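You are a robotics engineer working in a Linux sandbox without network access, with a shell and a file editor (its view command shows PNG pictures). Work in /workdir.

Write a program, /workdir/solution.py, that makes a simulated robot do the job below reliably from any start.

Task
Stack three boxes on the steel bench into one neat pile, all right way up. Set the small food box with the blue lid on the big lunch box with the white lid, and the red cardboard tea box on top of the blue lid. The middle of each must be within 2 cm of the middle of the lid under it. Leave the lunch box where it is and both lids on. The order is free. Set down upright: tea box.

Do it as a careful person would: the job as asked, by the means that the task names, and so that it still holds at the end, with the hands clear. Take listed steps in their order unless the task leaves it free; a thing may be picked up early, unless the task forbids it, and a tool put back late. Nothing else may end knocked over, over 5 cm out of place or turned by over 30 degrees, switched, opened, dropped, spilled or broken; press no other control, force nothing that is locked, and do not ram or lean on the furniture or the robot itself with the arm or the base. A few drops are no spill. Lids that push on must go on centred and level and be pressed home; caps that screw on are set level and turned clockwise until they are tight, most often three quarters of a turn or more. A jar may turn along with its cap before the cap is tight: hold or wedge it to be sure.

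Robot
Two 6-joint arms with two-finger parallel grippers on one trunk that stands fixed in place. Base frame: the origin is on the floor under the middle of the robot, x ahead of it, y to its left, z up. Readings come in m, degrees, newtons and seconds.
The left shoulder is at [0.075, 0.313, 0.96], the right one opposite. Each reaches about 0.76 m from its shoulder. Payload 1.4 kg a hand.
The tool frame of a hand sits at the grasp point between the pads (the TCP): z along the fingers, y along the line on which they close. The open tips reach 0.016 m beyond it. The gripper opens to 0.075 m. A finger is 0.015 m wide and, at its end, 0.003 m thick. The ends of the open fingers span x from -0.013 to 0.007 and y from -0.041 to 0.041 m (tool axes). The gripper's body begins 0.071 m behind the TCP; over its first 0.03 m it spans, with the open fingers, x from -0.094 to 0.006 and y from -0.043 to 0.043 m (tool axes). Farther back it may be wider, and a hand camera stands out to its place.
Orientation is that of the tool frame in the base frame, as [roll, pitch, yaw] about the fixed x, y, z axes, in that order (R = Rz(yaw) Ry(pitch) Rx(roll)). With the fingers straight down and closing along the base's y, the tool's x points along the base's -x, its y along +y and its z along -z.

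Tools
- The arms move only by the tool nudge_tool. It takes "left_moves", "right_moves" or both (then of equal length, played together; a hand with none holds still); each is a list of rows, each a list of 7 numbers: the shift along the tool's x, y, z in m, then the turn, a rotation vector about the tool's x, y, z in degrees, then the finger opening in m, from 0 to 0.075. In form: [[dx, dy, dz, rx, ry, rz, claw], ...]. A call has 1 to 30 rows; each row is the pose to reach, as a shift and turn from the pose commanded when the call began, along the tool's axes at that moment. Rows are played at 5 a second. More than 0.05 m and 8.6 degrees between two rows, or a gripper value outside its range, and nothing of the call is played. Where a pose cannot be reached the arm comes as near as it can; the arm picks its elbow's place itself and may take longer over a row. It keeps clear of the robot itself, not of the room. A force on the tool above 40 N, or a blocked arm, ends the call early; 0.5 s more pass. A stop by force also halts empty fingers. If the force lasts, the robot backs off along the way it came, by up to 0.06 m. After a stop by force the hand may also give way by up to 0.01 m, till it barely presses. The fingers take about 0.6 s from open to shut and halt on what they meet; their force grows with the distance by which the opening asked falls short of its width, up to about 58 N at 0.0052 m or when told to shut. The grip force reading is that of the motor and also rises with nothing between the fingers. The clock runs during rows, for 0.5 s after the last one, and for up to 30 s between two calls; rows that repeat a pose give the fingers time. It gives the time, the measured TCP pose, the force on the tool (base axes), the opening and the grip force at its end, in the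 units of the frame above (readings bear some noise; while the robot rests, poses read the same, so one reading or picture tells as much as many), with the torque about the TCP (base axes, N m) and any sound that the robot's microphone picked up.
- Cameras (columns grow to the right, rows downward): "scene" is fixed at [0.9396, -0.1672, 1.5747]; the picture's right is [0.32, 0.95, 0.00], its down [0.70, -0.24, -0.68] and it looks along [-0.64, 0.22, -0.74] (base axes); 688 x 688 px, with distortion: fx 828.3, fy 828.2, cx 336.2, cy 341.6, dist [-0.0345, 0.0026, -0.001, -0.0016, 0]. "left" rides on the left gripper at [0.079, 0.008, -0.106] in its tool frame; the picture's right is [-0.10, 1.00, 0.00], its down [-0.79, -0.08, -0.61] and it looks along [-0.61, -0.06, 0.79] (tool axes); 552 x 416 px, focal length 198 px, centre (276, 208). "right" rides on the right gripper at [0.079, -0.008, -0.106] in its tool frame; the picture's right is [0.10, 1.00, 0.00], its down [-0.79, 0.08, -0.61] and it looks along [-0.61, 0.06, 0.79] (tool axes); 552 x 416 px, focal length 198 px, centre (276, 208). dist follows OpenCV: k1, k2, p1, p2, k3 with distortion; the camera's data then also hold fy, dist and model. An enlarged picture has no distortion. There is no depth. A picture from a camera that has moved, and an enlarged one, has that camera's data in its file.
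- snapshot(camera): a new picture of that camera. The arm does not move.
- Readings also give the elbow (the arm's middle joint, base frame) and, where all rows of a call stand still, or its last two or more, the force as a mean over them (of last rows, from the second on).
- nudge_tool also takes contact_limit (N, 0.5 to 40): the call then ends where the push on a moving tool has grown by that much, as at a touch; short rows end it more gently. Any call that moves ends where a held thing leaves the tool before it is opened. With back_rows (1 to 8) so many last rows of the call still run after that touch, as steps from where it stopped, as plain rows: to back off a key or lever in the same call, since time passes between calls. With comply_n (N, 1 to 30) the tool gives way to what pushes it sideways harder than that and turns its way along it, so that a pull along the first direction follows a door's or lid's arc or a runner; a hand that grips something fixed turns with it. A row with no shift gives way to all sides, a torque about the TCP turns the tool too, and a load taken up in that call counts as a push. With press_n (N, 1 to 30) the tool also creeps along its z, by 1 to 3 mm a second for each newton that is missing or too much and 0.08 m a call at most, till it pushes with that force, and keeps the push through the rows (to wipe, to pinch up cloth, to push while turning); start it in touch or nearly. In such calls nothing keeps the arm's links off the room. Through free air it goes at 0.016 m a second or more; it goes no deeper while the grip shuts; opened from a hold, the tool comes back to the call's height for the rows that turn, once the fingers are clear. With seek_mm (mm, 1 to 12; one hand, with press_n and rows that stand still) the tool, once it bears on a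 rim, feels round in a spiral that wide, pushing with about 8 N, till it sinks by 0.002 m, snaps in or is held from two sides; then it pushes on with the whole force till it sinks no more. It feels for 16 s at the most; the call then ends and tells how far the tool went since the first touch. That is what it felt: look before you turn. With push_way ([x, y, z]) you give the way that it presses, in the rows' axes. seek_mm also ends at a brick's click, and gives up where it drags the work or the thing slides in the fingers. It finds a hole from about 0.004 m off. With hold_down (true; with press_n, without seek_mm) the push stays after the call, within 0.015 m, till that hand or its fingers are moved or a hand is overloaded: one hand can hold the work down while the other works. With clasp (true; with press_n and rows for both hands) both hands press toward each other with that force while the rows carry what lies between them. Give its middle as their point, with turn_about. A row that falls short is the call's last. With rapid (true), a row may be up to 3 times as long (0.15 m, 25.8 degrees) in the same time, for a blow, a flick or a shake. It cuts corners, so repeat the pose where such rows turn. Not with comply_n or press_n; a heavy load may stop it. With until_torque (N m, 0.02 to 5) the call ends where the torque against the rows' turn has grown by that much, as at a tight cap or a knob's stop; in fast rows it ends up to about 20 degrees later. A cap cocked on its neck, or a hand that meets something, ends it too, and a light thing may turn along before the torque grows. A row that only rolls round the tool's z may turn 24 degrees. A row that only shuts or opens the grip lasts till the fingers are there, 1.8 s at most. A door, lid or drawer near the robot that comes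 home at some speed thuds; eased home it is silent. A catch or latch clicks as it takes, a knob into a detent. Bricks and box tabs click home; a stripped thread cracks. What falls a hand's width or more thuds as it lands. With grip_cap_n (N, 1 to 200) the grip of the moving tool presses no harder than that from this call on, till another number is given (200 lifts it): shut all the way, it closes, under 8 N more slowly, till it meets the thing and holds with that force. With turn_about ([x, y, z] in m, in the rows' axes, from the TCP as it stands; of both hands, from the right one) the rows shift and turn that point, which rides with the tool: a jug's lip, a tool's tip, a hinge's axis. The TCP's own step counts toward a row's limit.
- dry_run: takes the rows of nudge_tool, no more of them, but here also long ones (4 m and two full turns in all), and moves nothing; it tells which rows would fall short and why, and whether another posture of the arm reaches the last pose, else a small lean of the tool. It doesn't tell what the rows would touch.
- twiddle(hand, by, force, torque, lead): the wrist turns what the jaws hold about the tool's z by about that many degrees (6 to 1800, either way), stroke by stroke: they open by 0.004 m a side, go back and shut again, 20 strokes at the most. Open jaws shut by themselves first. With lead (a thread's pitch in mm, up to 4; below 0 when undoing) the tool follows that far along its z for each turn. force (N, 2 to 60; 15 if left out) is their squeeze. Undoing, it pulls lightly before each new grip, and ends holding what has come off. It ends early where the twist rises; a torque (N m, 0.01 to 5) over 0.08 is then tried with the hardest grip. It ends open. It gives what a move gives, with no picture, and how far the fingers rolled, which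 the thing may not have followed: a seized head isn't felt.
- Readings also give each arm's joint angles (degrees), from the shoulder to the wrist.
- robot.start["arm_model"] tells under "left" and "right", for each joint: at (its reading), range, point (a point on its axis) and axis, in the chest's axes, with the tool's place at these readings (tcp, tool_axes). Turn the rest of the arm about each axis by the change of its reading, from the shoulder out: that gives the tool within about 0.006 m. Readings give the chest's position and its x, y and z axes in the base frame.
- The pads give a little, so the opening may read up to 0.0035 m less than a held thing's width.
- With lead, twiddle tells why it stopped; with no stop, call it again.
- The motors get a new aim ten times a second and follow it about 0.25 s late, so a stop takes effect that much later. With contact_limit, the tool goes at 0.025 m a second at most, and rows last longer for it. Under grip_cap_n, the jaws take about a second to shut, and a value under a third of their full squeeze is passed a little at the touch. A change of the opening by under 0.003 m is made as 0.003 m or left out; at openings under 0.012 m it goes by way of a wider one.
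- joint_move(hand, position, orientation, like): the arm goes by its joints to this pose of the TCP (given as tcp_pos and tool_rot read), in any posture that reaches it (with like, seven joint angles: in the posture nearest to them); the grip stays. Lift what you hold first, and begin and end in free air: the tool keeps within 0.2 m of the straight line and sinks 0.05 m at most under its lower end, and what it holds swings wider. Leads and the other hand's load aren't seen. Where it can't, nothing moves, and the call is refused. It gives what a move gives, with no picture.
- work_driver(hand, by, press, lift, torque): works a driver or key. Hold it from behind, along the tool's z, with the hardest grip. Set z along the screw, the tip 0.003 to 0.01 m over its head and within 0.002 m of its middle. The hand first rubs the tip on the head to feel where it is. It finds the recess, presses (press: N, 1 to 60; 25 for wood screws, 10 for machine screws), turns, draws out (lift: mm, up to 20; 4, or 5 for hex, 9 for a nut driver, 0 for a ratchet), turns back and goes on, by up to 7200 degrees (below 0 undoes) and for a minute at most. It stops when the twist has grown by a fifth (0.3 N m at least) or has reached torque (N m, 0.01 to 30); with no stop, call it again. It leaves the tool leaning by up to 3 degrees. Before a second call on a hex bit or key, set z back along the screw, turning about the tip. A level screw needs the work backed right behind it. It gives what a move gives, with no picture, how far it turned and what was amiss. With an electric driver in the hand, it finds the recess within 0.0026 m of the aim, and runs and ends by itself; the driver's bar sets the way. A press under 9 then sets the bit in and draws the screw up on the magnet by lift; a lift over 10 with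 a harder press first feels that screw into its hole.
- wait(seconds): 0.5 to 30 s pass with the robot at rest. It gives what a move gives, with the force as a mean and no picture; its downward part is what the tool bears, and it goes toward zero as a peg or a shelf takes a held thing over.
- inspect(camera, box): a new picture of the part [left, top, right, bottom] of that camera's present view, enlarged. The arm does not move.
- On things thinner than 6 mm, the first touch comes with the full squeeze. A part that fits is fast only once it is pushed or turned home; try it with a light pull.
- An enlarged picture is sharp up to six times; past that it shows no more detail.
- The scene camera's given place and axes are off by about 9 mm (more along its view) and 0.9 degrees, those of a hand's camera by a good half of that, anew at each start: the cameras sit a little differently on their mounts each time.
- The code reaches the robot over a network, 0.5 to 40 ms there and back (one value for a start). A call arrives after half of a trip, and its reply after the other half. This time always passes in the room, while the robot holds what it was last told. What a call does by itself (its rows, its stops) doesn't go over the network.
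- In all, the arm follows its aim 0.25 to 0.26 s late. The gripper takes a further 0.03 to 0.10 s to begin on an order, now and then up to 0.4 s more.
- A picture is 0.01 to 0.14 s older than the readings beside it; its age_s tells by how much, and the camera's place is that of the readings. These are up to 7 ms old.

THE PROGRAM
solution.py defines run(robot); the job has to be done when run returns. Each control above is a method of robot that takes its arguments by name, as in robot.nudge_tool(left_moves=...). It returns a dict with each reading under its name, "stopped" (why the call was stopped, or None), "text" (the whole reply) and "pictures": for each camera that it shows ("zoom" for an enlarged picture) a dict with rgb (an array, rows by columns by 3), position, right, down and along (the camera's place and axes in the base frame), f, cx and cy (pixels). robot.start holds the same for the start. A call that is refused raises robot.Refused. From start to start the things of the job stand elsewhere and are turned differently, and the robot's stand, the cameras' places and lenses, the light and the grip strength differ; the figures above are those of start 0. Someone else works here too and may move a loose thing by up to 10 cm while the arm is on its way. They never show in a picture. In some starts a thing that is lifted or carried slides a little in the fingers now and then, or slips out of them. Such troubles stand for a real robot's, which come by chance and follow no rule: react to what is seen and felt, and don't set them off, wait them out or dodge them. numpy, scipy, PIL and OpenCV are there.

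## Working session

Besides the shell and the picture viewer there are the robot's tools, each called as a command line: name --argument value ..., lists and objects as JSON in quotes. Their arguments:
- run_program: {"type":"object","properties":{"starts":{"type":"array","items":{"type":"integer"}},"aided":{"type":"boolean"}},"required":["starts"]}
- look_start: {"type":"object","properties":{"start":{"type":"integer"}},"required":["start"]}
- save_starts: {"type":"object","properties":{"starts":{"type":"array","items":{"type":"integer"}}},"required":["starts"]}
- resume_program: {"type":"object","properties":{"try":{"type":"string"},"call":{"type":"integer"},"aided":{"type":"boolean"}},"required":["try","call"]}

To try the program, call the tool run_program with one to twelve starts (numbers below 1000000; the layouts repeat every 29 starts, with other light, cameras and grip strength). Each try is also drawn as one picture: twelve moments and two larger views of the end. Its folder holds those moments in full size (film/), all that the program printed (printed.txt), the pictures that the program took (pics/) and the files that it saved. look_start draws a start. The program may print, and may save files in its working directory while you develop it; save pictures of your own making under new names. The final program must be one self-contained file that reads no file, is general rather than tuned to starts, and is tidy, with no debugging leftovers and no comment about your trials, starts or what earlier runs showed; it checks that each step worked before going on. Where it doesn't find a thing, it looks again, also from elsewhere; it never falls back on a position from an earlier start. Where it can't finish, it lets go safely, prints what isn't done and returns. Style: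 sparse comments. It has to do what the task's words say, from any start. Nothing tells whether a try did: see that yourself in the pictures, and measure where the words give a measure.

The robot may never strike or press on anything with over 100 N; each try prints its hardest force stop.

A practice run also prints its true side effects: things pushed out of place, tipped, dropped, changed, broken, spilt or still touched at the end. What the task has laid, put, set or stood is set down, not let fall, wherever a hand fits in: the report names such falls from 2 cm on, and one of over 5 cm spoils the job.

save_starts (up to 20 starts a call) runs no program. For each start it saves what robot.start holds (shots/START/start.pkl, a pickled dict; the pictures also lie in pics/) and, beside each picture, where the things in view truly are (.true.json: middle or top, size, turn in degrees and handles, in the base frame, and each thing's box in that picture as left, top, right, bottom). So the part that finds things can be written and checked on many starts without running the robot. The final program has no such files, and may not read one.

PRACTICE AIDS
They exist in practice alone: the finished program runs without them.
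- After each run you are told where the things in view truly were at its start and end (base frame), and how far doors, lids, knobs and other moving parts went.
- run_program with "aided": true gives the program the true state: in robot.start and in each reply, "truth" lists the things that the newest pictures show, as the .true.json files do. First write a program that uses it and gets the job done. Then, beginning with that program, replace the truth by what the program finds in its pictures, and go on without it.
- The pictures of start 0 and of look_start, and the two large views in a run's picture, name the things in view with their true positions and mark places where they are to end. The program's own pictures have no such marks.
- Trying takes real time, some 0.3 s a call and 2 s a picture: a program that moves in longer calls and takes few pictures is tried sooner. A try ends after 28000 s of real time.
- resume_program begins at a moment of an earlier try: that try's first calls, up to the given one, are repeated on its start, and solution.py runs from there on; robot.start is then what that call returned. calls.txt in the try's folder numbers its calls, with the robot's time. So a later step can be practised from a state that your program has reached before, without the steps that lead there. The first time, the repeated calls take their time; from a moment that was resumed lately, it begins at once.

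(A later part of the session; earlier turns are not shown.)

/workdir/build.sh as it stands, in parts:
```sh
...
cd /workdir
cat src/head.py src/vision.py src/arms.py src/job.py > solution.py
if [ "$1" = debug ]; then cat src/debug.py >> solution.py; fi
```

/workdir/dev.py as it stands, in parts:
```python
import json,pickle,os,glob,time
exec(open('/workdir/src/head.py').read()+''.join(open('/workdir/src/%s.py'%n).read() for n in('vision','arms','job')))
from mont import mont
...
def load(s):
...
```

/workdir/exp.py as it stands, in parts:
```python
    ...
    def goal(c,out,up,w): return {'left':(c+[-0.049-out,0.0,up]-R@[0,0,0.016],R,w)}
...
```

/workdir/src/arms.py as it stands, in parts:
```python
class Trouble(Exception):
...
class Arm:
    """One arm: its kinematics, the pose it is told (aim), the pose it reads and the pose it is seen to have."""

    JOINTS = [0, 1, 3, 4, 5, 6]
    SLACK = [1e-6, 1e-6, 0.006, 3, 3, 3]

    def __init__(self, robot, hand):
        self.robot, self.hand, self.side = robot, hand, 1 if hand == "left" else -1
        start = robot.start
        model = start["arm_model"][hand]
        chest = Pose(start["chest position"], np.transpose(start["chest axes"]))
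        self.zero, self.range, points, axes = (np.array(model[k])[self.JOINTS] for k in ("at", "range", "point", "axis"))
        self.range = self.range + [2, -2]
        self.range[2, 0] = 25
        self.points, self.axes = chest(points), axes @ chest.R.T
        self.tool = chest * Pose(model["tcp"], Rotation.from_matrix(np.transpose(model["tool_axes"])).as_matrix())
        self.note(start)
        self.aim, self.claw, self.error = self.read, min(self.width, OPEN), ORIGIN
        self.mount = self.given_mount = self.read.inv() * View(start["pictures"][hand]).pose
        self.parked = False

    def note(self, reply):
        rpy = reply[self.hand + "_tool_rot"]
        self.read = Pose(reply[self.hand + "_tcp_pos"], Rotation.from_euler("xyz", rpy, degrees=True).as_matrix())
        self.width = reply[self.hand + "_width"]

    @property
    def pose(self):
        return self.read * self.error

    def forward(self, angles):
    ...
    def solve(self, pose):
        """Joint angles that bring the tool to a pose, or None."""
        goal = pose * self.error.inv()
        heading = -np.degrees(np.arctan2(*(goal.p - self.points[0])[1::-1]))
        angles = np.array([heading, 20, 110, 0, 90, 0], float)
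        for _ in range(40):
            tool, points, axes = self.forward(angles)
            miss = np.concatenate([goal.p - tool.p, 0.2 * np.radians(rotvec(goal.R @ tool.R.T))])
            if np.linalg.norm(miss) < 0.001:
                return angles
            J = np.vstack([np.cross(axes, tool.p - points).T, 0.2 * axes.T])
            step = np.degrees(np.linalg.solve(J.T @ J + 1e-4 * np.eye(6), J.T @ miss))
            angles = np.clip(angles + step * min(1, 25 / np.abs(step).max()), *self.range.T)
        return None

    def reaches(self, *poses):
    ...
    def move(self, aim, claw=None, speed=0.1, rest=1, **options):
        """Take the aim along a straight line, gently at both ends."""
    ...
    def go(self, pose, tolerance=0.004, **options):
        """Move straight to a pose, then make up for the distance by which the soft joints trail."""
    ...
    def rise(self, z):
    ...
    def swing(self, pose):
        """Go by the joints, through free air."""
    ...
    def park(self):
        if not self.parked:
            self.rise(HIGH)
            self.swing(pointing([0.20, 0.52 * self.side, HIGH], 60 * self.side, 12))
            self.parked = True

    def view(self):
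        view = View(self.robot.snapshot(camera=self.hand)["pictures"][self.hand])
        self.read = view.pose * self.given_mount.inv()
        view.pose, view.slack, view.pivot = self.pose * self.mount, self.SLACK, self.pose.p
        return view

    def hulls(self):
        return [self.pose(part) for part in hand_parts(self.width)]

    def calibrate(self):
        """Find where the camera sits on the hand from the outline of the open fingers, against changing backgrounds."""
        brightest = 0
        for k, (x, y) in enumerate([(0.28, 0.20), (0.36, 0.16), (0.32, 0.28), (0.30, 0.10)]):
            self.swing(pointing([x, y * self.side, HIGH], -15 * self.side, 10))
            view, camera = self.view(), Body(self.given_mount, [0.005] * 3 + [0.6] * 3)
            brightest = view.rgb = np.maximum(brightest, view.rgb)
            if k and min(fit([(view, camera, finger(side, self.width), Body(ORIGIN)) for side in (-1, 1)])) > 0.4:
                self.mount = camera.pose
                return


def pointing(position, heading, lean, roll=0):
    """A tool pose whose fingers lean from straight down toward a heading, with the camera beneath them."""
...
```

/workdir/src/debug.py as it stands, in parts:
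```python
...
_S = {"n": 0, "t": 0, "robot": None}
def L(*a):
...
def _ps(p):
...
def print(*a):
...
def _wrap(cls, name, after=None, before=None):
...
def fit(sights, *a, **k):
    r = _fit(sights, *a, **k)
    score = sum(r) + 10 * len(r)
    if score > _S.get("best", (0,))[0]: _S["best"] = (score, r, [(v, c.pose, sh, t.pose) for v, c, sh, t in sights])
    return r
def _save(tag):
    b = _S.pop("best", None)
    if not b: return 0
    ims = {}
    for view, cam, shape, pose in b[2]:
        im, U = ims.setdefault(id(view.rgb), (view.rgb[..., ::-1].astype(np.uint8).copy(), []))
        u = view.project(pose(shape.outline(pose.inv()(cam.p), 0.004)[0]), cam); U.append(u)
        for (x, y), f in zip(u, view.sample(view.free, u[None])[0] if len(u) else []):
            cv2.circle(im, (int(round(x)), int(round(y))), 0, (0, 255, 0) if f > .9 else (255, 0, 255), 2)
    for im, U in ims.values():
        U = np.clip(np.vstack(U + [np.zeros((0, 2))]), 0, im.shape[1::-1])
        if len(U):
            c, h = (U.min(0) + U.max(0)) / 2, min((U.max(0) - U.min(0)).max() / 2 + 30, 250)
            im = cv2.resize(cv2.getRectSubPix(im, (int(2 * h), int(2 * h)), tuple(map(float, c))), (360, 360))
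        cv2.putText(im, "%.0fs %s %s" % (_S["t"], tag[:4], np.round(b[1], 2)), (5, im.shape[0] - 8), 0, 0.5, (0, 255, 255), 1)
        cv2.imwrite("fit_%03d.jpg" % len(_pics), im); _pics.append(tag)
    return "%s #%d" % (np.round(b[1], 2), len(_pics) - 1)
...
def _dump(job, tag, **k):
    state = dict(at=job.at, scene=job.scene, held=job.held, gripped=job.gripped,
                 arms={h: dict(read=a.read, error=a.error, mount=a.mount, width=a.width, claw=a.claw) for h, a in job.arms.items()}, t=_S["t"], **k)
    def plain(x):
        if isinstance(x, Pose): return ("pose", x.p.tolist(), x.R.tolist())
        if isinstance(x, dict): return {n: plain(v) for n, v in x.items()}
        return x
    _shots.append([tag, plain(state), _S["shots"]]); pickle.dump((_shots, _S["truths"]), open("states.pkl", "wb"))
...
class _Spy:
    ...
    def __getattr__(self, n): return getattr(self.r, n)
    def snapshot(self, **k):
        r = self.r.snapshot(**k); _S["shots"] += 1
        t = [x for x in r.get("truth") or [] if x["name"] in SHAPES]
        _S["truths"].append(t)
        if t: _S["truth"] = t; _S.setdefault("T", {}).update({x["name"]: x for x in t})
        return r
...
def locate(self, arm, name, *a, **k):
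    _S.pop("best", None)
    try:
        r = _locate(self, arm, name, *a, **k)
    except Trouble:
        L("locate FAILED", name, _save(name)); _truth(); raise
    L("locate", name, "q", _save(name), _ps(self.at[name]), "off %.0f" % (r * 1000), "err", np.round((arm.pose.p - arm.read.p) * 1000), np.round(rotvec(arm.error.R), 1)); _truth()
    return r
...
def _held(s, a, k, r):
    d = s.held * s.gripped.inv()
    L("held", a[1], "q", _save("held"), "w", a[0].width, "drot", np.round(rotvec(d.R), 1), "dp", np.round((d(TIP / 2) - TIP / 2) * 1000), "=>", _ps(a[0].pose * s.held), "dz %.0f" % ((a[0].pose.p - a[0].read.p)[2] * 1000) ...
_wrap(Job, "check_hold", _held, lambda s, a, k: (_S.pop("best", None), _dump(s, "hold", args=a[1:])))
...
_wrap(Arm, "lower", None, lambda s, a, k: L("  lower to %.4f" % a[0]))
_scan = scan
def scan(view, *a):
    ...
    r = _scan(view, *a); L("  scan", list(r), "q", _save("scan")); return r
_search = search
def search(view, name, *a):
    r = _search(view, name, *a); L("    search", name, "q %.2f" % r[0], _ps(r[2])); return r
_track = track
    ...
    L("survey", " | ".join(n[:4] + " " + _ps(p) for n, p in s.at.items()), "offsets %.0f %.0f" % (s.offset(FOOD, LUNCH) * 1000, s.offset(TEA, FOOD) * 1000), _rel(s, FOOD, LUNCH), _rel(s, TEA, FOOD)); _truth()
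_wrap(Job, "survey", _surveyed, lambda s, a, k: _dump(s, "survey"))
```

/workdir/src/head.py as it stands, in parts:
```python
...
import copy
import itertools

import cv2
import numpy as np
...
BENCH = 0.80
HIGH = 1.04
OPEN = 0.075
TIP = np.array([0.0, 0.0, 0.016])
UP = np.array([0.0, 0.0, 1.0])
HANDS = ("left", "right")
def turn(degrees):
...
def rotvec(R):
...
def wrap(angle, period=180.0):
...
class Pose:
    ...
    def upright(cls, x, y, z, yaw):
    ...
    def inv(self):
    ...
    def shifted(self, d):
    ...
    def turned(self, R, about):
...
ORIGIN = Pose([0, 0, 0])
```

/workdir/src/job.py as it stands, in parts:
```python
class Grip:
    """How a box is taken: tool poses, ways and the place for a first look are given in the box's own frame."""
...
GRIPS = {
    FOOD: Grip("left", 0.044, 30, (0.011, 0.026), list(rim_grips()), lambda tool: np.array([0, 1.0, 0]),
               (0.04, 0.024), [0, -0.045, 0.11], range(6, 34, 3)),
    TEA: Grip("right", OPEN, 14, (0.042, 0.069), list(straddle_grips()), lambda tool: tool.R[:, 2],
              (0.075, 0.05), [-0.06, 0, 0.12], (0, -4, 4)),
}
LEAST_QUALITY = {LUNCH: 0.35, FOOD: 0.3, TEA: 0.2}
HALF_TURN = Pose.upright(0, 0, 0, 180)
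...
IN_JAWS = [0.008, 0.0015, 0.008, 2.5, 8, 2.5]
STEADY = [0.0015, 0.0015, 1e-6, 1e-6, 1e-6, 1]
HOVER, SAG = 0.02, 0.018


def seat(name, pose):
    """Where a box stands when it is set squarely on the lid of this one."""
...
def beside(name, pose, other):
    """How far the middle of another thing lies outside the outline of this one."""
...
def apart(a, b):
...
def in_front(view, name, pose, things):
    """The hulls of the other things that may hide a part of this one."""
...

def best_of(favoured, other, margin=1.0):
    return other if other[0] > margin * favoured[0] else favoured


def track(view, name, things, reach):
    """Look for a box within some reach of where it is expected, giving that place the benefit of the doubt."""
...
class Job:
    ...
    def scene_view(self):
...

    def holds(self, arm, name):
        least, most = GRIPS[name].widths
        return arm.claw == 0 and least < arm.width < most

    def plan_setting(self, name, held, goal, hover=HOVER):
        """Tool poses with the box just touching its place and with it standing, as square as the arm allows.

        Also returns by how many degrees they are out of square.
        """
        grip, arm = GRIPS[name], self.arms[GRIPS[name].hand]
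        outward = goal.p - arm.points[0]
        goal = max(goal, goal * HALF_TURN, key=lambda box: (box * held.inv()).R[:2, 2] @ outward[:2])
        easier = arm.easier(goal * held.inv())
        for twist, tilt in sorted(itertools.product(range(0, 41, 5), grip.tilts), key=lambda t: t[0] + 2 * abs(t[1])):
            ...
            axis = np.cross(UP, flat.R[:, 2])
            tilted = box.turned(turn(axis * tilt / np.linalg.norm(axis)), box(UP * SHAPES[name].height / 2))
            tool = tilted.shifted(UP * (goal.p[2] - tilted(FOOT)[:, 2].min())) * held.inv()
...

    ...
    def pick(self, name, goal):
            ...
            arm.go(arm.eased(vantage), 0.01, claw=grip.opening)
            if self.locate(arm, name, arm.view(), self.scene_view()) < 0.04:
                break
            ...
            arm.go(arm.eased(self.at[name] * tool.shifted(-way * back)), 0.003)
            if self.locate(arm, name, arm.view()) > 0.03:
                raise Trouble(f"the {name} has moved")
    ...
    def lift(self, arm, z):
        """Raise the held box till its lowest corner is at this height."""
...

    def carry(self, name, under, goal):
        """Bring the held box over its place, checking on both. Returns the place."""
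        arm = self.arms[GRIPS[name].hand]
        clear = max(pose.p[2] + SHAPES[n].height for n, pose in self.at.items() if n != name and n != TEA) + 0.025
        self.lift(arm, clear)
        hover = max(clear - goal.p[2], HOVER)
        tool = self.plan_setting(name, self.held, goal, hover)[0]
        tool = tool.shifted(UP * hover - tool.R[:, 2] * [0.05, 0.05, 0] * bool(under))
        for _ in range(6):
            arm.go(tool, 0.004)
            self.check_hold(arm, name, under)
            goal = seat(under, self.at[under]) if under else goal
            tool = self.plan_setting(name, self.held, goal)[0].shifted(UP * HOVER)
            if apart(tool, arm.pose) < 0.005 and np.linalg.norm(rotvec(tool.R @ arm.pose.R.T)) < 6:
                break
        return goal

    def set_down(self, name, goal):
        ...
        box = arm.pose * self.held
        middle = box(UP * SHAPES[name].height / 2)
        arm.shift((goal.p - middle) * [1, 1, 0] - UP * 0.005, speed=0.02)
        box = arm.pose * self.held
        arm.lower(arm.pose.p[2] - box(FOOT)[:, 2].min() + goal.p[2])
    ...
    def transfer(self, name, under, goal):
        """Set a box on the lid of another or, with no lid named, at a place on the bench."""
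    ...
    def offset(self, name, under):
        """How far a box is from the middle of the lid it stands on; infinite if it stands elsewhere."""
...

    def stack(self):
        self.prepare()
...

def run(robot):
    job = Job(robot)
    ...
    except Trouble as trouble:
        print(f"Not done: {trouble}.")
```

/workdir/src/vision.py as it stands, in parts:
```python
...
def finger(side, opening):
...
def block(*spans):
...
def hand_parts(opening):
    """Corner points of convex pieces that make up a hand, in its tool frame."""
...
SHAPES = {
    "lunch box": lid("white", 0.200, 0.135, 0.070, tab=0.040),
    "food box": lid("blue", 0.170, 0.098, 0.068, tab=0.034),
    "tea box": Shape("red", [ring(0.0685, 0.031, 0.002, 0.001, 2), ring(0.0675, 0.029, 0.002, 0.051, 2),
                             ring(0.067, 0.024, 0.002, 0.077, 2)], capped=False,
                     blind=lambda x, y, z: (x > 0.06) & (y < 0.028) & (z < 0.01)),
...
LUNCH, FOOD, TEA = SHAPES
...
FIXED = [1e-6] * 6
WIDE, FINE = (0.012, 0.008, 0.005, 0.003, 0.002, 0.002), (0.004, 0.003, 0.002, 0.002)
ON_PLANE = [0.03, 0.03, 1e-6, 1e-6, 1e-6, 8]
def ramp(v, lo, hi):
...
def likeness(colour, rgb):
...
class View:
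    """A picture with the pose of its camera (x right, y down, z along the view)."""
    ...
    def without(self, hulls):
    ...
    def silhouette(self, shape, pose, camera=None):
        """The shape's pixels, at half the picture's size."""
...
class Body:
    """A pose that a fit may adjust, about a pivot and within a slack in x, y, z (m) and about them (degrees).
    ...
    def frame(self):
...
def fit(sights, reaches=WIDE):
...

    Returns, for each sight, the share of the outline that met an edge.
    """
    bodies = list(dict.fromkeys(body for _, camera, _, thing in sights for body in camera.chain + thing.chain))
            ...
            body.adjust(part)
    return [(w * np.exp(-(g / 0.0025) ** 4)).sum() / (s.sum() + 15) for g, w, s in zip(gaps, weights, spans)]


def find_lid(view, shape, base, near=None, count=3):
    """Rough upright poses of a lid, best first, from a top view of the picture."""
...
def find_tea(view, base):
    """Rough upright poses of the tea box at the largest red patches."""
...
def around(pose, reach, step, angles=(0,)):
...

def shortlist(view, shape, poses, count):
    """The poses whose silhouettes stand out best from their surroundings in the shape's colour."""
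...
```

View /workdir/v/a.jpg

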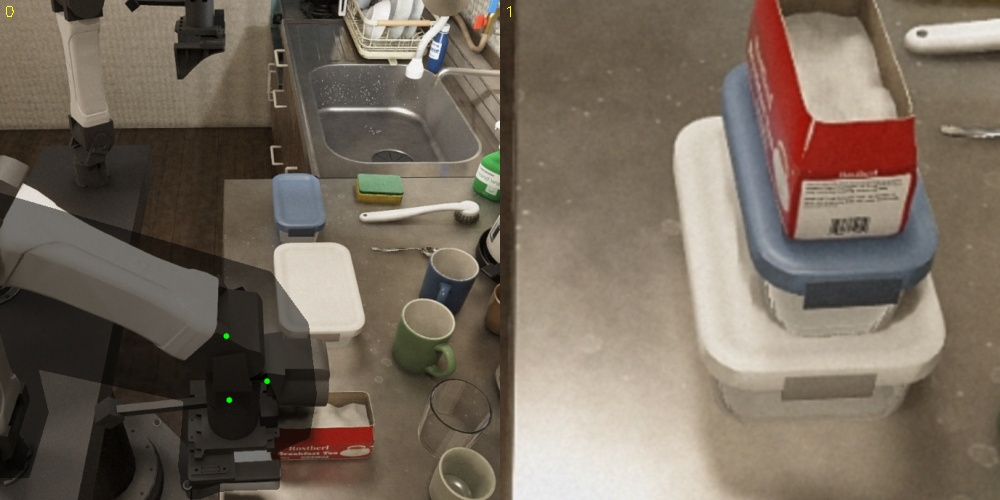

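```bash
cd /workdir; python - <<'E'
s=open('src/vision.py').read()
s=s.replace('''    Returns, for each sight, the share of the outline that met an edge.
''','''    Returns, for each sight, how many points of the outline met an edge and how many were in view.
''')
s=s.replace('''    return [(w * np.exp(-(g / 0.0025) ** 4)).sum() / (s.sum() + 15) for g, w, s in zip(gaps, weights, spans)]
''','''    return np.array([[w @ np.exp(-(g / 0.003) ** 4), s.sum()] for g, w, s in zip(gaps, weights, spans)])


def support(counts):
    met, seen = np.reshape(counts, (-1, 2)).sum(0)
    return met / (seen + 15)
''')
a=s.index('def shortlist(')
s=s[:a]+'''def shortlist(views, shape, poses, count):
    """The poses whose silhouettes stand out best from their surroundings in the shape's colour."""
    scores = np.zeros(len(poses))
    for view in views:
        like, free = likeness(shape.colour, view.rgb[::2, ::2]), view.free[::2, ::2]
        for k, pose in enumerate(poses):
            inside = view.silhouette(shape, pose)
            x, y, w, h = cv2.boundingRect(inside)
            window = np.s_[max(y - 6, 0):y + h + 6, max(x - 6, 0):x + w + 6]
            inside = inside[window]
            outside = (cv2.dilate(inside, np.ones((11, 11), np.uint8)) - inside) * free[window]
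            inside = inside * free[window]
            scores[k] += (like[window] * inside).sum() / (inside.sum() + 50)
            scores[k] -= (like[window] * outside).sum() / (outside.sum() + 1)
    return [poses[k] for k in np.argsort(-scores)[:count]]


Match = namedtuple("Match", "quality pose cameras", defaults=(0.0, None, None))


def better(favoured, other, margin=1.0):
    return other if other.quality > margin * favoured.quality else favoured


def match(views, shape, poses, reaches=WIDE):
    """The best fit of a standing thing from several first guesses."""
    likes = [ramp(likeness(shape.colour, view.rgb[::2, ::2]), 0.1, 0.5) for view in views]
    best = Match()
    for guess in poses:
        cameras, thing = [view.camera() for view in views], Body(guess, ON_PLANE)
        counts = fit([(view, camera, shape, thing) for view, camera in zip(views, cameras)], reaches)
        insides = [view.silhouette(shape, thing.pose, camera.pose) * view.free[::2, ::2]
                   for view, camera in zip(views, cameras)]
        filled = sum((like * inside).sum() for like, inside in zip(likes, insides)) / (sum(map(np.sum, insides)) + 30)
        best = better(best, Match(support(counts) * ramp(filled, 0.2, 0.6), thing.pose, [c.pose for c in cameras]))
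    return best
'''
open('src/vision.py','w').write(s)

s=open('src/head.py').read()
s=s.replace("import itertools\n","import itertools\nfrom collections import namedtuple\n")
open('src/head.py','w').write(s)

s=open('src/arms.py').read()
s=s.replace('''        self.aim, self.claw, self.error = self.read, min(self.width, OPEN), ORIGIN
''','''        self.aim, self.claw = self.read, min(self.width, OPEN)
        self.offset, self.twist = np.zeros(3), np.eye(3)
''')
s=s.replace('''        self.width = reply[self.hand + "_width"]
''','''        self.width = reply[self.hand + "_width"]
        self.angles = np.array(reply[self.hand + "_joint angles"])[self.JOINTS]
''')
s=s.replace('''        return self.read * self.error
''','''        return Pose(self.read.p + self.offset, self.read.R @ self.twist)

    @pose.setter
    def pose(self, seen):
        self.offset, self.twist = seen.p - self.read.p, self.read.R.T @ seen.R

    def reading(self, pose):
        """What the motors read with the tool truly at this pose."""
        return Pose(pose.p - self.offset, pose.R @ self.twist.T)
''')
s=s.replace("pose * self.error.inv()","self.reading(pose)")
s=s.replace('''        view.pose, view.slack, view.pivot = self.pose * self.mount, self.SLACK, self.pose.p
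        return view
''','''        view.pose, view.pivot = self.pose * self.mount, self.pose.p
        return view
''')
s=s.replace('''        return [self.pose(part) for part in hand_parts(self.width)]
''','''        return [self.pose(part) for part in hand_parts(self.width)]

    def links(self):
        joints, cube = self.forward(self.angles)[1][1:] + self.offset, block(*[(-0.04, 0.04)] * 3)
        return [np.vstack([a + cube, b + cube]) for a, b in zip(joints, joints[1:])]
''')
s=s.replace('''            if k and min(fit([(view, camera, finger(side, self.width), Body(ORIGIN)) for side in (-1, 1)])) > 0.4:
''','''            counts = fit([(view, camera, finger(side, self.width), Body(ORIGIN)) for side in (-1, 1)])
            if k and min(map(support, counts)) > 0.4:
''')
s=s.replace('''    SLACK = [1e-6, 1e-6, 0.006, 3, 3, 3]
''','')
s=s.replace('''            self.rise(HIGH)
            self.swing(pointing([0.20, 0.52 * self.side, HIGH], 60 * self.side, 12))
''','''            self.rise(HIGH)
            self.offset[2] = 0
            self.swing(pointing([0.20, 0.52 * self.side, HIGH], 60 * self.side, 12))
''')
s=s.replace('''    def view(self):''','''    def outlook(self, point, swerve=0):
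        """A pose from which the camera looks down at a point from the shoulder's side."""
        heading = np.degrees(np.arctan2(*(point - self.points[0])[1::-1])) + swerve * self.side
        return pointing([*(point - turn(UP * heading) @ [0.16, 0, 0])[:2], BENCH + 0.32], heading, 44)

    def view(self):''')
open('src/arms.py','w').write(s)

s=open('src/job.py').read()
a=s.index('def best_of('); b=s.index('    def holds(')
s=s[:a]+'''def track(views, name, things, reach):
    """Look for a box within some reach of where it is expected, giving that place the benefit of the doubt."""
    shape, guess = SHAPES[name], things[name]
    views = [view.without(in_front(view, name, guess, things)) for view in views]
    best = match(views, shape, around(guess, 0.012, 0.012))
    if all(view.slack is FIXED for view in views):
        best = better(match(views, shape, [guess], FINE), best, 1.2)
    if best.quality < LEAST_QUALITY[name] + 0.25:
        guesses = around(guess, reach, 0.02, (0,) if reach < 0.06 else range(-45, 46, 15))
        best = better(best, match(views, shape, shortlist(views, shape, guesses, 50 if name == LUNCH else 20)), 1.3)
    return best


def search(views, name, lids, last):
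    """Look all over the pictures for a box that stands on the bench or on one of the given lids."""
    shape, best = SHAPES[name], Match()
    views = [view.without([]) for view in views]
    for view in views if name != TEA else []:
        cover = sum(likeness(colour, view.rgb) > 0.6 for colour in {"blue", "red"} - {shape.colour})
        cover = cv2.morphologyEx(cover.astype(np.uint8), cv2.MORPH_OPEN, np.ones((5, 5), np.uint8))
        view.free *= cv2.dilate(cover, np.ones((3, 3), np.uint8)) == 0
    for under in [None, *lids]:
        base = BENCH if under is None else seat(under, lids[under]).p[2]
        guesses = [seat(under, lids[under])] if under else []
        for view in views:
            if name == TEA:
                guesses += shortlist(views, shape, find_tea(view, base), 6)
            else:
                guesses += find_lid(view, shape, base, last.p if name == LUNCH and last else None)
        for guess in guesses:
            near = [n for n, pose in lids.items() if beside(n, pose, guess) < (0 if under == n else 0.02)]
            if (near[-1] if near else None) == under:
                masked = [view.without(in_front(view, name, guess, lids)) for view in views]
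                best = better(best, match(masked, shape, [guess]))
    return best


def scan(views, expected):
    """The boxes that the pictures show."""
    found = {}
    for k, name in enumerate(SHAPES):
        things = {**expected, **found}
        best = track(views, name, things, 0.04) if name in expected else Match()
        if best.quality < LEAST_QUALITY[name] + 0.2:
            lids = {n: things[n] for n in list(SHAPES)[:k] if n in things}
            best = better(best, search(views, name, lids, expected.get(name)), 1.3)
        if best.quality > LEAST_QUALITY[name]:
            found[name] = best.pose
    return found


def refine(views, slacks, things, reaches=FINE):
    """Fit the cameras and the standing boxes together. The views get their new poses; returns those of the boxes."""
    cameras = [Body(view.pose, slack, pivot=view.pivot) for view, slack in zip(views, slacks)]
    bodies = {name: Body(pose, STEADY if len(views) > 1 else ON_PLANE) for name, pose in things.items()}
    fit([(view.without(in_front(view, name, things[name], things)), camera, SHAPES[name], body)
         for view, camera in zip(views, cameras) for name, body in bodies.items()], reaches)
    for view, camera in zip(views, cameras):
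        view.pose = camera.pose
    return {name: body.pose for name, body in bodies.items()}


class Job:
    """The boxes' poses are kept in the scene camera's frame; each arm knows how it stands to that frame."""

    def __init__(self, robot):
        self.robot = robot
        self.arms = {hand: Arm(robot, hand) for hand in HANDS}
        self.at = {}
        self.scene = self.watcher = self.held = self.gripped = self.way_out = None

    def prepare(self):
        for arm in self.arms.values():
            arm.rise(HIGH - 0.02)
            arm.move(arm.aim, OPEN, rest=3)
        for arm in reversed(self.arms.values()):
            arm.calibrate()
            arm.park()
        view = self.look()[0]
        self.at = scan([view], {})
        if self.at:
            self.at = refine([view], [SCENE_SLACK], self.at)
        self.scene = view.pose

    def hand_view(self, arm):
        other, = (other for other in self.arms.values() if other is not arm)
        return arm.view().without(arm.hulls() + ([] if other.parked else other.hulls() + other.links()))

    def look(self):
        """Pictures from the cameras that stand still, with the arms masked out."""
        view = View(self.robot.snapshot(camera="scene")["pictures"]["scene"])
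        view.pose = self.scene or view.pose
        view = view.without([hull for arm in self.arms.values() for hull in arm.hulls() + arm.links()])
        return [view] + ([self.hand_view(self.watcher)] if self.watcher else [])

    def post(self, arm, pose):
        """Make a hand the second steady camera, and tie it to the scene by a box that both see."""
        self.watcher = None
        for other in self.arms.values():
            if other is not arm:
                other.park()
        arm.swing(pose)
        arm.move(arm.aim, 0.02, rest=3)
        far, close = self.look()[0], self.hand_view(arm)
        seen = scan([far], self.at)
        close.slack = HAND_SLACK
        own = scan([close], {**self.at, **seen})
        if not own:
            return
        own = refine([close], [HAND_SLACK], own, WIDE)
        for name in (FOOD, LUNCH, TEA):
            if name in seen and name in own and np.linalg.norm(seen[name].p - own[name].p) < 0.05:
                change = Pose.upright(*seen[name].p, wrap(seen[name].yaw - own[name].yaw)) * Pose(-own[name].p)
                close.pose, own = change * close.pose, {n: change * pose for n, pose in own.items()}
                break
        own = refine([far, close], [FIXED, [0.004] * 3 + [1] * 3], own, WIDE[1:])
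        arm.pose, self.watcher = close.pose * arm.mount.inv(), arm
        self.at.update(own)
        return [far, close]

    def survey(self, hand):
        """Find all boxes, with this hand watching if it can; a missing box is looked for from elsewhere."""
        arm = self.arms[hand]
        other, = (other for other in self.arms.values() if other is not arm)
        middle = self.at[LUNCH].p if LUNCH in self.at else np.array([0.48, 0.0, BENCH])
        for eye, aside in [(arm, 0), (other, 0), (arm, 0.2), (other, 0.2), (arm, -0.08), (other, -0.08)]:
            pose = eye.outlook(middle + [0, aside * eye.side, 0])
            if not eye.reaches(pose):
                continue
            views = self.look() if self.watcher is eye and apart(pose, eye.pose) < 0.06 else self.post(eye, pose)
            if views:
                views[1].slack = FIXED
                found = scan(views, self.at)
                self.at.update(found)
                if len(found) == len(SHAPES):
                    self.at = {name: found[name] for name in SHAPES}
                    return
        raise Trouble("not all three boxes are to be seen standing upright")

    def locate(self, arm, name, anew):
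        """Measure a standing box against the hand; anew asks whether it has moved. Returns by how much it has."""
        before, least = self.at[name], LEAST_QUALITY[name]
        known = track(self.look(), name, self.at, 0.13) if anew else Match(1, before)
        if known.quality > least:
            self.at[name] = known.pose
        close = self.hand_view(arm)
        close.slack = HAND_SLACK
        best = track([close], name, self.at, 0.13 if anew else 0.04)
        if best.quality < least:
            raise Trouble(f"the {name} is not where it was")
        shift = self.at[name].p - best.pose.p
        shift *= known.quality > least and np.linalg.norm(shift) < (0.05 if anew else 0.02)
        arm.pose, self.at[name] = (best.cameras[0] * arm.mount.inv()).shifted(shift), best.pose.shifted(shift)
        return apart(self.at[name], before) + 0.002 * abs(wrap(self.at[name].yaw - before.yaw))

    def check_hold(self, arm, name, under=None):
        """Measure how a box sits in the jaws and where it is, and find the lid that it is going to."""
        views, close = self.look(), arm.view()
        if not self.holds(arm, name):
            raise Trouble(f"the {name} left the fingers")
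        shape, self.at[name] = SHAPES[name], arm.pose * self.held
        if under:
            lid = track(views, under, self.at, 0.13)
            if lid.quality < LEAST_QUALITY[under]:
                raise Trouble(f"the {under} is not where it was")
            self.at[under] = lid.pose
        jaws = close.without(arm.hulls()[-2 if name == TEA else 0:])
        around_it = {n: close.without(arm.hulls() + in_front(close, n, pose, self.at))
                     for n, pose in self.at.items() if n != name}
        fits = []
        for dx, dz, angle in SLIDES:
            hand = Body(arm.pose, [0.008, 0.008, 0.005, 2, 2, 2], likeliest=arm.pose.shifted(-UP * arm.offset[2] / 2))
            box = Body(Pose([dx, 0, dz], turn([0, angle, 0])) * self.held, IN_JAWS, hand, TIP / 2, self.gripped)
            eye = Body(arm.mount, FIXED, hand)
            sights = [(jaws, eye, shape, box)] + [(view, view.camera(), shape, box) for view in views]
            counts = fit(sights + [(view, eye, SHAPES[n], Body(self.at[n], STEADY)) for n, view in around_it.items()])
            fits.append((support(counts[:len(sights)]), hand.pose, box.local))
        quality, hand, held = max(fits, key=lambda result: result[0])
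        if quality > LEAST_QUALITY[name]:
            arm.pose, self.held = hand, held
        self.at[name] = arm.pose * self.held

'''+s[b:]
s=s.replace('''STEADY = [0.0015, 0.0015, 1e-6, 1e-6, 1e-6, 1]
HOVER, SAG = 0.02, 0.018
''','''SLIDES = [(0, 0, 0), (0.012, 0, 0), (-0.012, 0, 0), (0, 0.012, 0), (0, -0.012, 0), (0, 0, 12), (0, 0, -12)]
STEADY = [0.002, 0.002, 1e-6, 1e-6, 1e-6, 1]
SCENE_SLACK = [0.009, 0.009, 0.012, 0.9, 0.9, 0.9]
HAND_SLACK = [1e-6, 1e-6, 0.006, 3, 3, 3]
HOVER, SAG = 0.022, 0.018
''')
s=s.replace("box.turned(turn(axis * tilt / np.linalg.norm(axis)), box(UP * SHAPES[name].height / 2))","box.turned(turn(axis * tilt / np.linalg.norm(axis)), box(UP * held.inv().p[2]))")
s=s.replace('''        middle = box(UP * SHAPES[name].height / 2)
        arm.shift((goal.p - middle) * [1, 1, 0] - UP * 0.005, speed=0.02)
''','''        arm.shift((goal.p - box(UP * self.held.inv().p[2])) * [1, 1, 0] - UP * 0.005, speed=0.02)
''')
s=s.replace("if self.locate(arm, name, arm.view(), self.scene_view()) < 0.04:","if self.locate(arm, name, anew=True) < 0.03:")
s=s.replace("if self.locate(arm, name, arm.view()) > 0.03:","if self.locate(arm, name, anew=False) > 0.03:")
s=s.replace('TEA: Grip("right", OPEN, 14,','TEA: Grip("right", OPEN, 22,')
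a=s.index('    def carry('); b=s.index('        for _ in range(6):\n            arm.go(tool, 0.004)')
s=s[:a]+'''    def carry(self, name, under, goal):
        """Bring the held box over its place, checking on both. Returns the place."""
        arm = self.arms[GRIPS[name].hand]
        clear = max(pose.p[2] + SHAPES[n].height for n, pose in self.at.items() if n not in (name, TEA)) + 0.04
        self.lift(arm, clear)
        hover = max(clear - goal.p[2], HOVER)
        tool = self.plan_setting(name, self.held, goal, hover)[0].shifted(UP * hover)
'''+s[b:]
s=s.replace('''        arm = self.arms[GRIPS[name].hand]
        try:
            self.pick(name, goal)
            origin, self.way_out = self.at[name], None
            try:
                self.lift(arm, origin.p[2] + 0.02)
                self.check_hold(arm, name)
                self.set_down(name, self.carry(name, under, goal))
            except Trouble:
                if self.held and self.holds(arm, name):
                    self.set_down(name, self.carry(name, None, origin))
                raise
''','''        arm = self.arms[GRIPS[name].hand]
        try:
            self.pick(name, goal)
            origin, self.way_out = self.at[name], None
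            try:
                self.lift(arm, origin.p[2] + 0.02)
                self.check_hold(arm, name)
                self.set_down(name, self.carry(name, under, goal))
            except Trouble:
                if self.held and self.holds(arm, name):
                    self.set_down(name, self.carry(name, None, origin))
                elif self.held:
                    self.at[name] = origin
                raise
''')
a=s.index('    def stack('); b=s.index('def run(')
s=s[:a]+'''    def next_move(self, tries):
        """The box to move next and the lid it goes on, if any."""
        covered = self.offset(TEA, FOOD) < np.inf
        if self.offset(FOOD, LUNCH) > (0.018 if covered or tries[FOOD] > 2 else 0.012):
            return (TEA, None) if covered else (FOOD, LUNCH)
        if self.offset(TEA, FOOD) > (0.018 if tries[TEA] > 2 else 0.014):
            return TEA, FOOD
        return None, None

    def stack(self):
        self.prepare()
        tries, name, tea_home = {FOOD: 0, TEA: 0}, FOOD, None
        for _ in range(8):
            self.survey(WATCHERS[name])
            tea_home = tea_home or self.at[TEA]
            name, under = self.next_move(tries)
            if name is None:
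                return
            if self.watcher is self.arms[GRIPS[name].hand]:
                continue
            tries[name] += 1
            try:
                self.transfer(name, under, seat(under, self.at[under]) if under else tea_home)
                name = TEA if under else FOOD
            except Trouble as trouble:
                print(f"Trying again: {trouble}.")
        raise Trouble("too many attempts failed")


'''+s[b:]
s=s.replace("LEAST_QUALITY = {","WATCHERS = {FOOD: \"right\", TEA: \"left\"}\nLEAST_QUALITY = {")
s=s.replace('''        print(f"Not done: {trouble}.")
''','''        print(f"Not done: {trouble}.")
    for arm in job.arms.values():
        arm.park()
''')
open('src/job.py','w').write(s)

s=open('src/debug.py').read()
s=s.replace("    score = sum(r) + 10 * len(r)\n","    q = [support(c) for c in r]\n    score = support(r) + 10 * len(r)\n").replace('_S["best"] = (score, r,','_S["best"] = (score, np.round(q, 2),')
s=s.replace("error=a.error,","offset=a.offset.tolist(), twist=a.twist.tolist(), angles=a.angles.tolist(), parked=a.parked,").replace("rotvec(arm.error.R)","rotvec(arm.twist)")
s=s.replace("state = dict(at=job.at,","state = dict(watcher=job.watcher and job.watcher.hand, at=job.at,")
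s=s.replace('"q %.2f" % r[0], _ps(r[2])','"q %.2f" % r[0], _ps(r[1])')
a=s.index('_scan = scan'); b=s.index('_search = search')
s=s[:a]+'''_refine = refine
def refine(*a):
    _S.pop("best", None)
    r = _refine(*a); L("  refine", list(r), "q", _save("refine")); return r
_wrap(Job, "post", lambda s, a, k, r: L("post", a[0].hand, bool(r), "err", np.round(a[0].offset * 1000), np.round(rotvec(a[0].twist), 1)))
'''+s[b:]
s=s.replace('''"dz %.0f" % ((a[0].pose.p - a[0].read.p)[2] * 1000)''','''"err", np.round(a[0].offset * 1000)''')
s=s.replace('''    def snapshot(self, **k):''','''    def snapshot(self, **k):''')
s=s.replace('''lambda s, a, k: _dump(s, "survey"))''','''lambda s, a, k: _dump(s, "survey", args=a))''')
s=s.replace('''    for im, U in ims.values():
        U = np.clip(''','''    for im, U in ims.values():
        U = [u for u in U if len(u) and (np.abs(u - np.array(im.shape[1::-1]) / 2) < np.array(im.shape[1::-1]) / 2).all(1).any()]
        U = np.clip(''')
open('src/debug.py','w').write(s)
E
cat > t14.py <<'E'
from dev import *
class R: pass
st,tr=load(3);r=R();r.start=st;j=Job(r)
for h,a in j.arms.items():
    for x,y in[(.36,0),(.44,-.06),(.44,.04),(.49,0),(.54,.04),(.54,-.06),(.62,0)]:
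        print(h,x,y,[a.reaches(a.outlook(np.array([x,y+d*a.side,.8]))) for d in(0,.2,-.08)],a.solve(a.outlook(np.array([x,y,.8]))))
E
python t14.py; ./build.sh debug
```

```text
left 0.36 0 [True, True, True] [ 45.0005 -24.8612  99.3229  61.5167  90.0017   0.0065]
left 0.44 -0.06 [True, True, True] [43.4507 -5.0721 85.3589 55.7008 89.9994  0.0042]
left 0.44 0.04 [True, True, True] [ 34.3785 -17.859   95.2515  58.5907  90.0006   0.0054]
left 0.49 0 [True, True, True] [34.9003 -4.8894 85.1942 55.6827 89.9994  0.0042]
left 0.54 0.04 [True, True, True] [28.44   -0.2873 80.8286 55.4455 89.9991  0.0039]
left 0.54 -0.06 [True, True, True] [36.8678 12.0933 67.0003 56.8864 89.9985  0.0033]
left 0.62 0 [True, True, True] [28.1757 21.4331 54.5602 59.9681 89.9983  0.003 ]
right 0.36 0 [True, True, True] [ 45.0067 -24.803   99.1593  61.6425  90.001    0.0022]
right 0.44 -0.06 [True, True, True] [ 32.2809 -19.9693  96.5134  59.4534  89.9975  -0.0012]
right 0.44 0.04 [True, True, True] [41.8257 -7.8576 87.775  56.0793 90.0008  0.0019]
right 0.49 0 [True, True, True] [34.9092 -4.8613 85.1584 55.6985 90.0008  0.0016]
right 0.54 0.04 [True, True, True] [35.3167  9.2777 70.4068 56.3038 90.0007  0.0019]
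right 0.54 -0.06 [True, True, True] [26.5705 -2.2584 82.7433 55.5071 89.9988  0.0001]
right 0.62 0 [True, True, True] [28.1833 21.3068 54.8131 59.8279 90.0004  0.0018]
```

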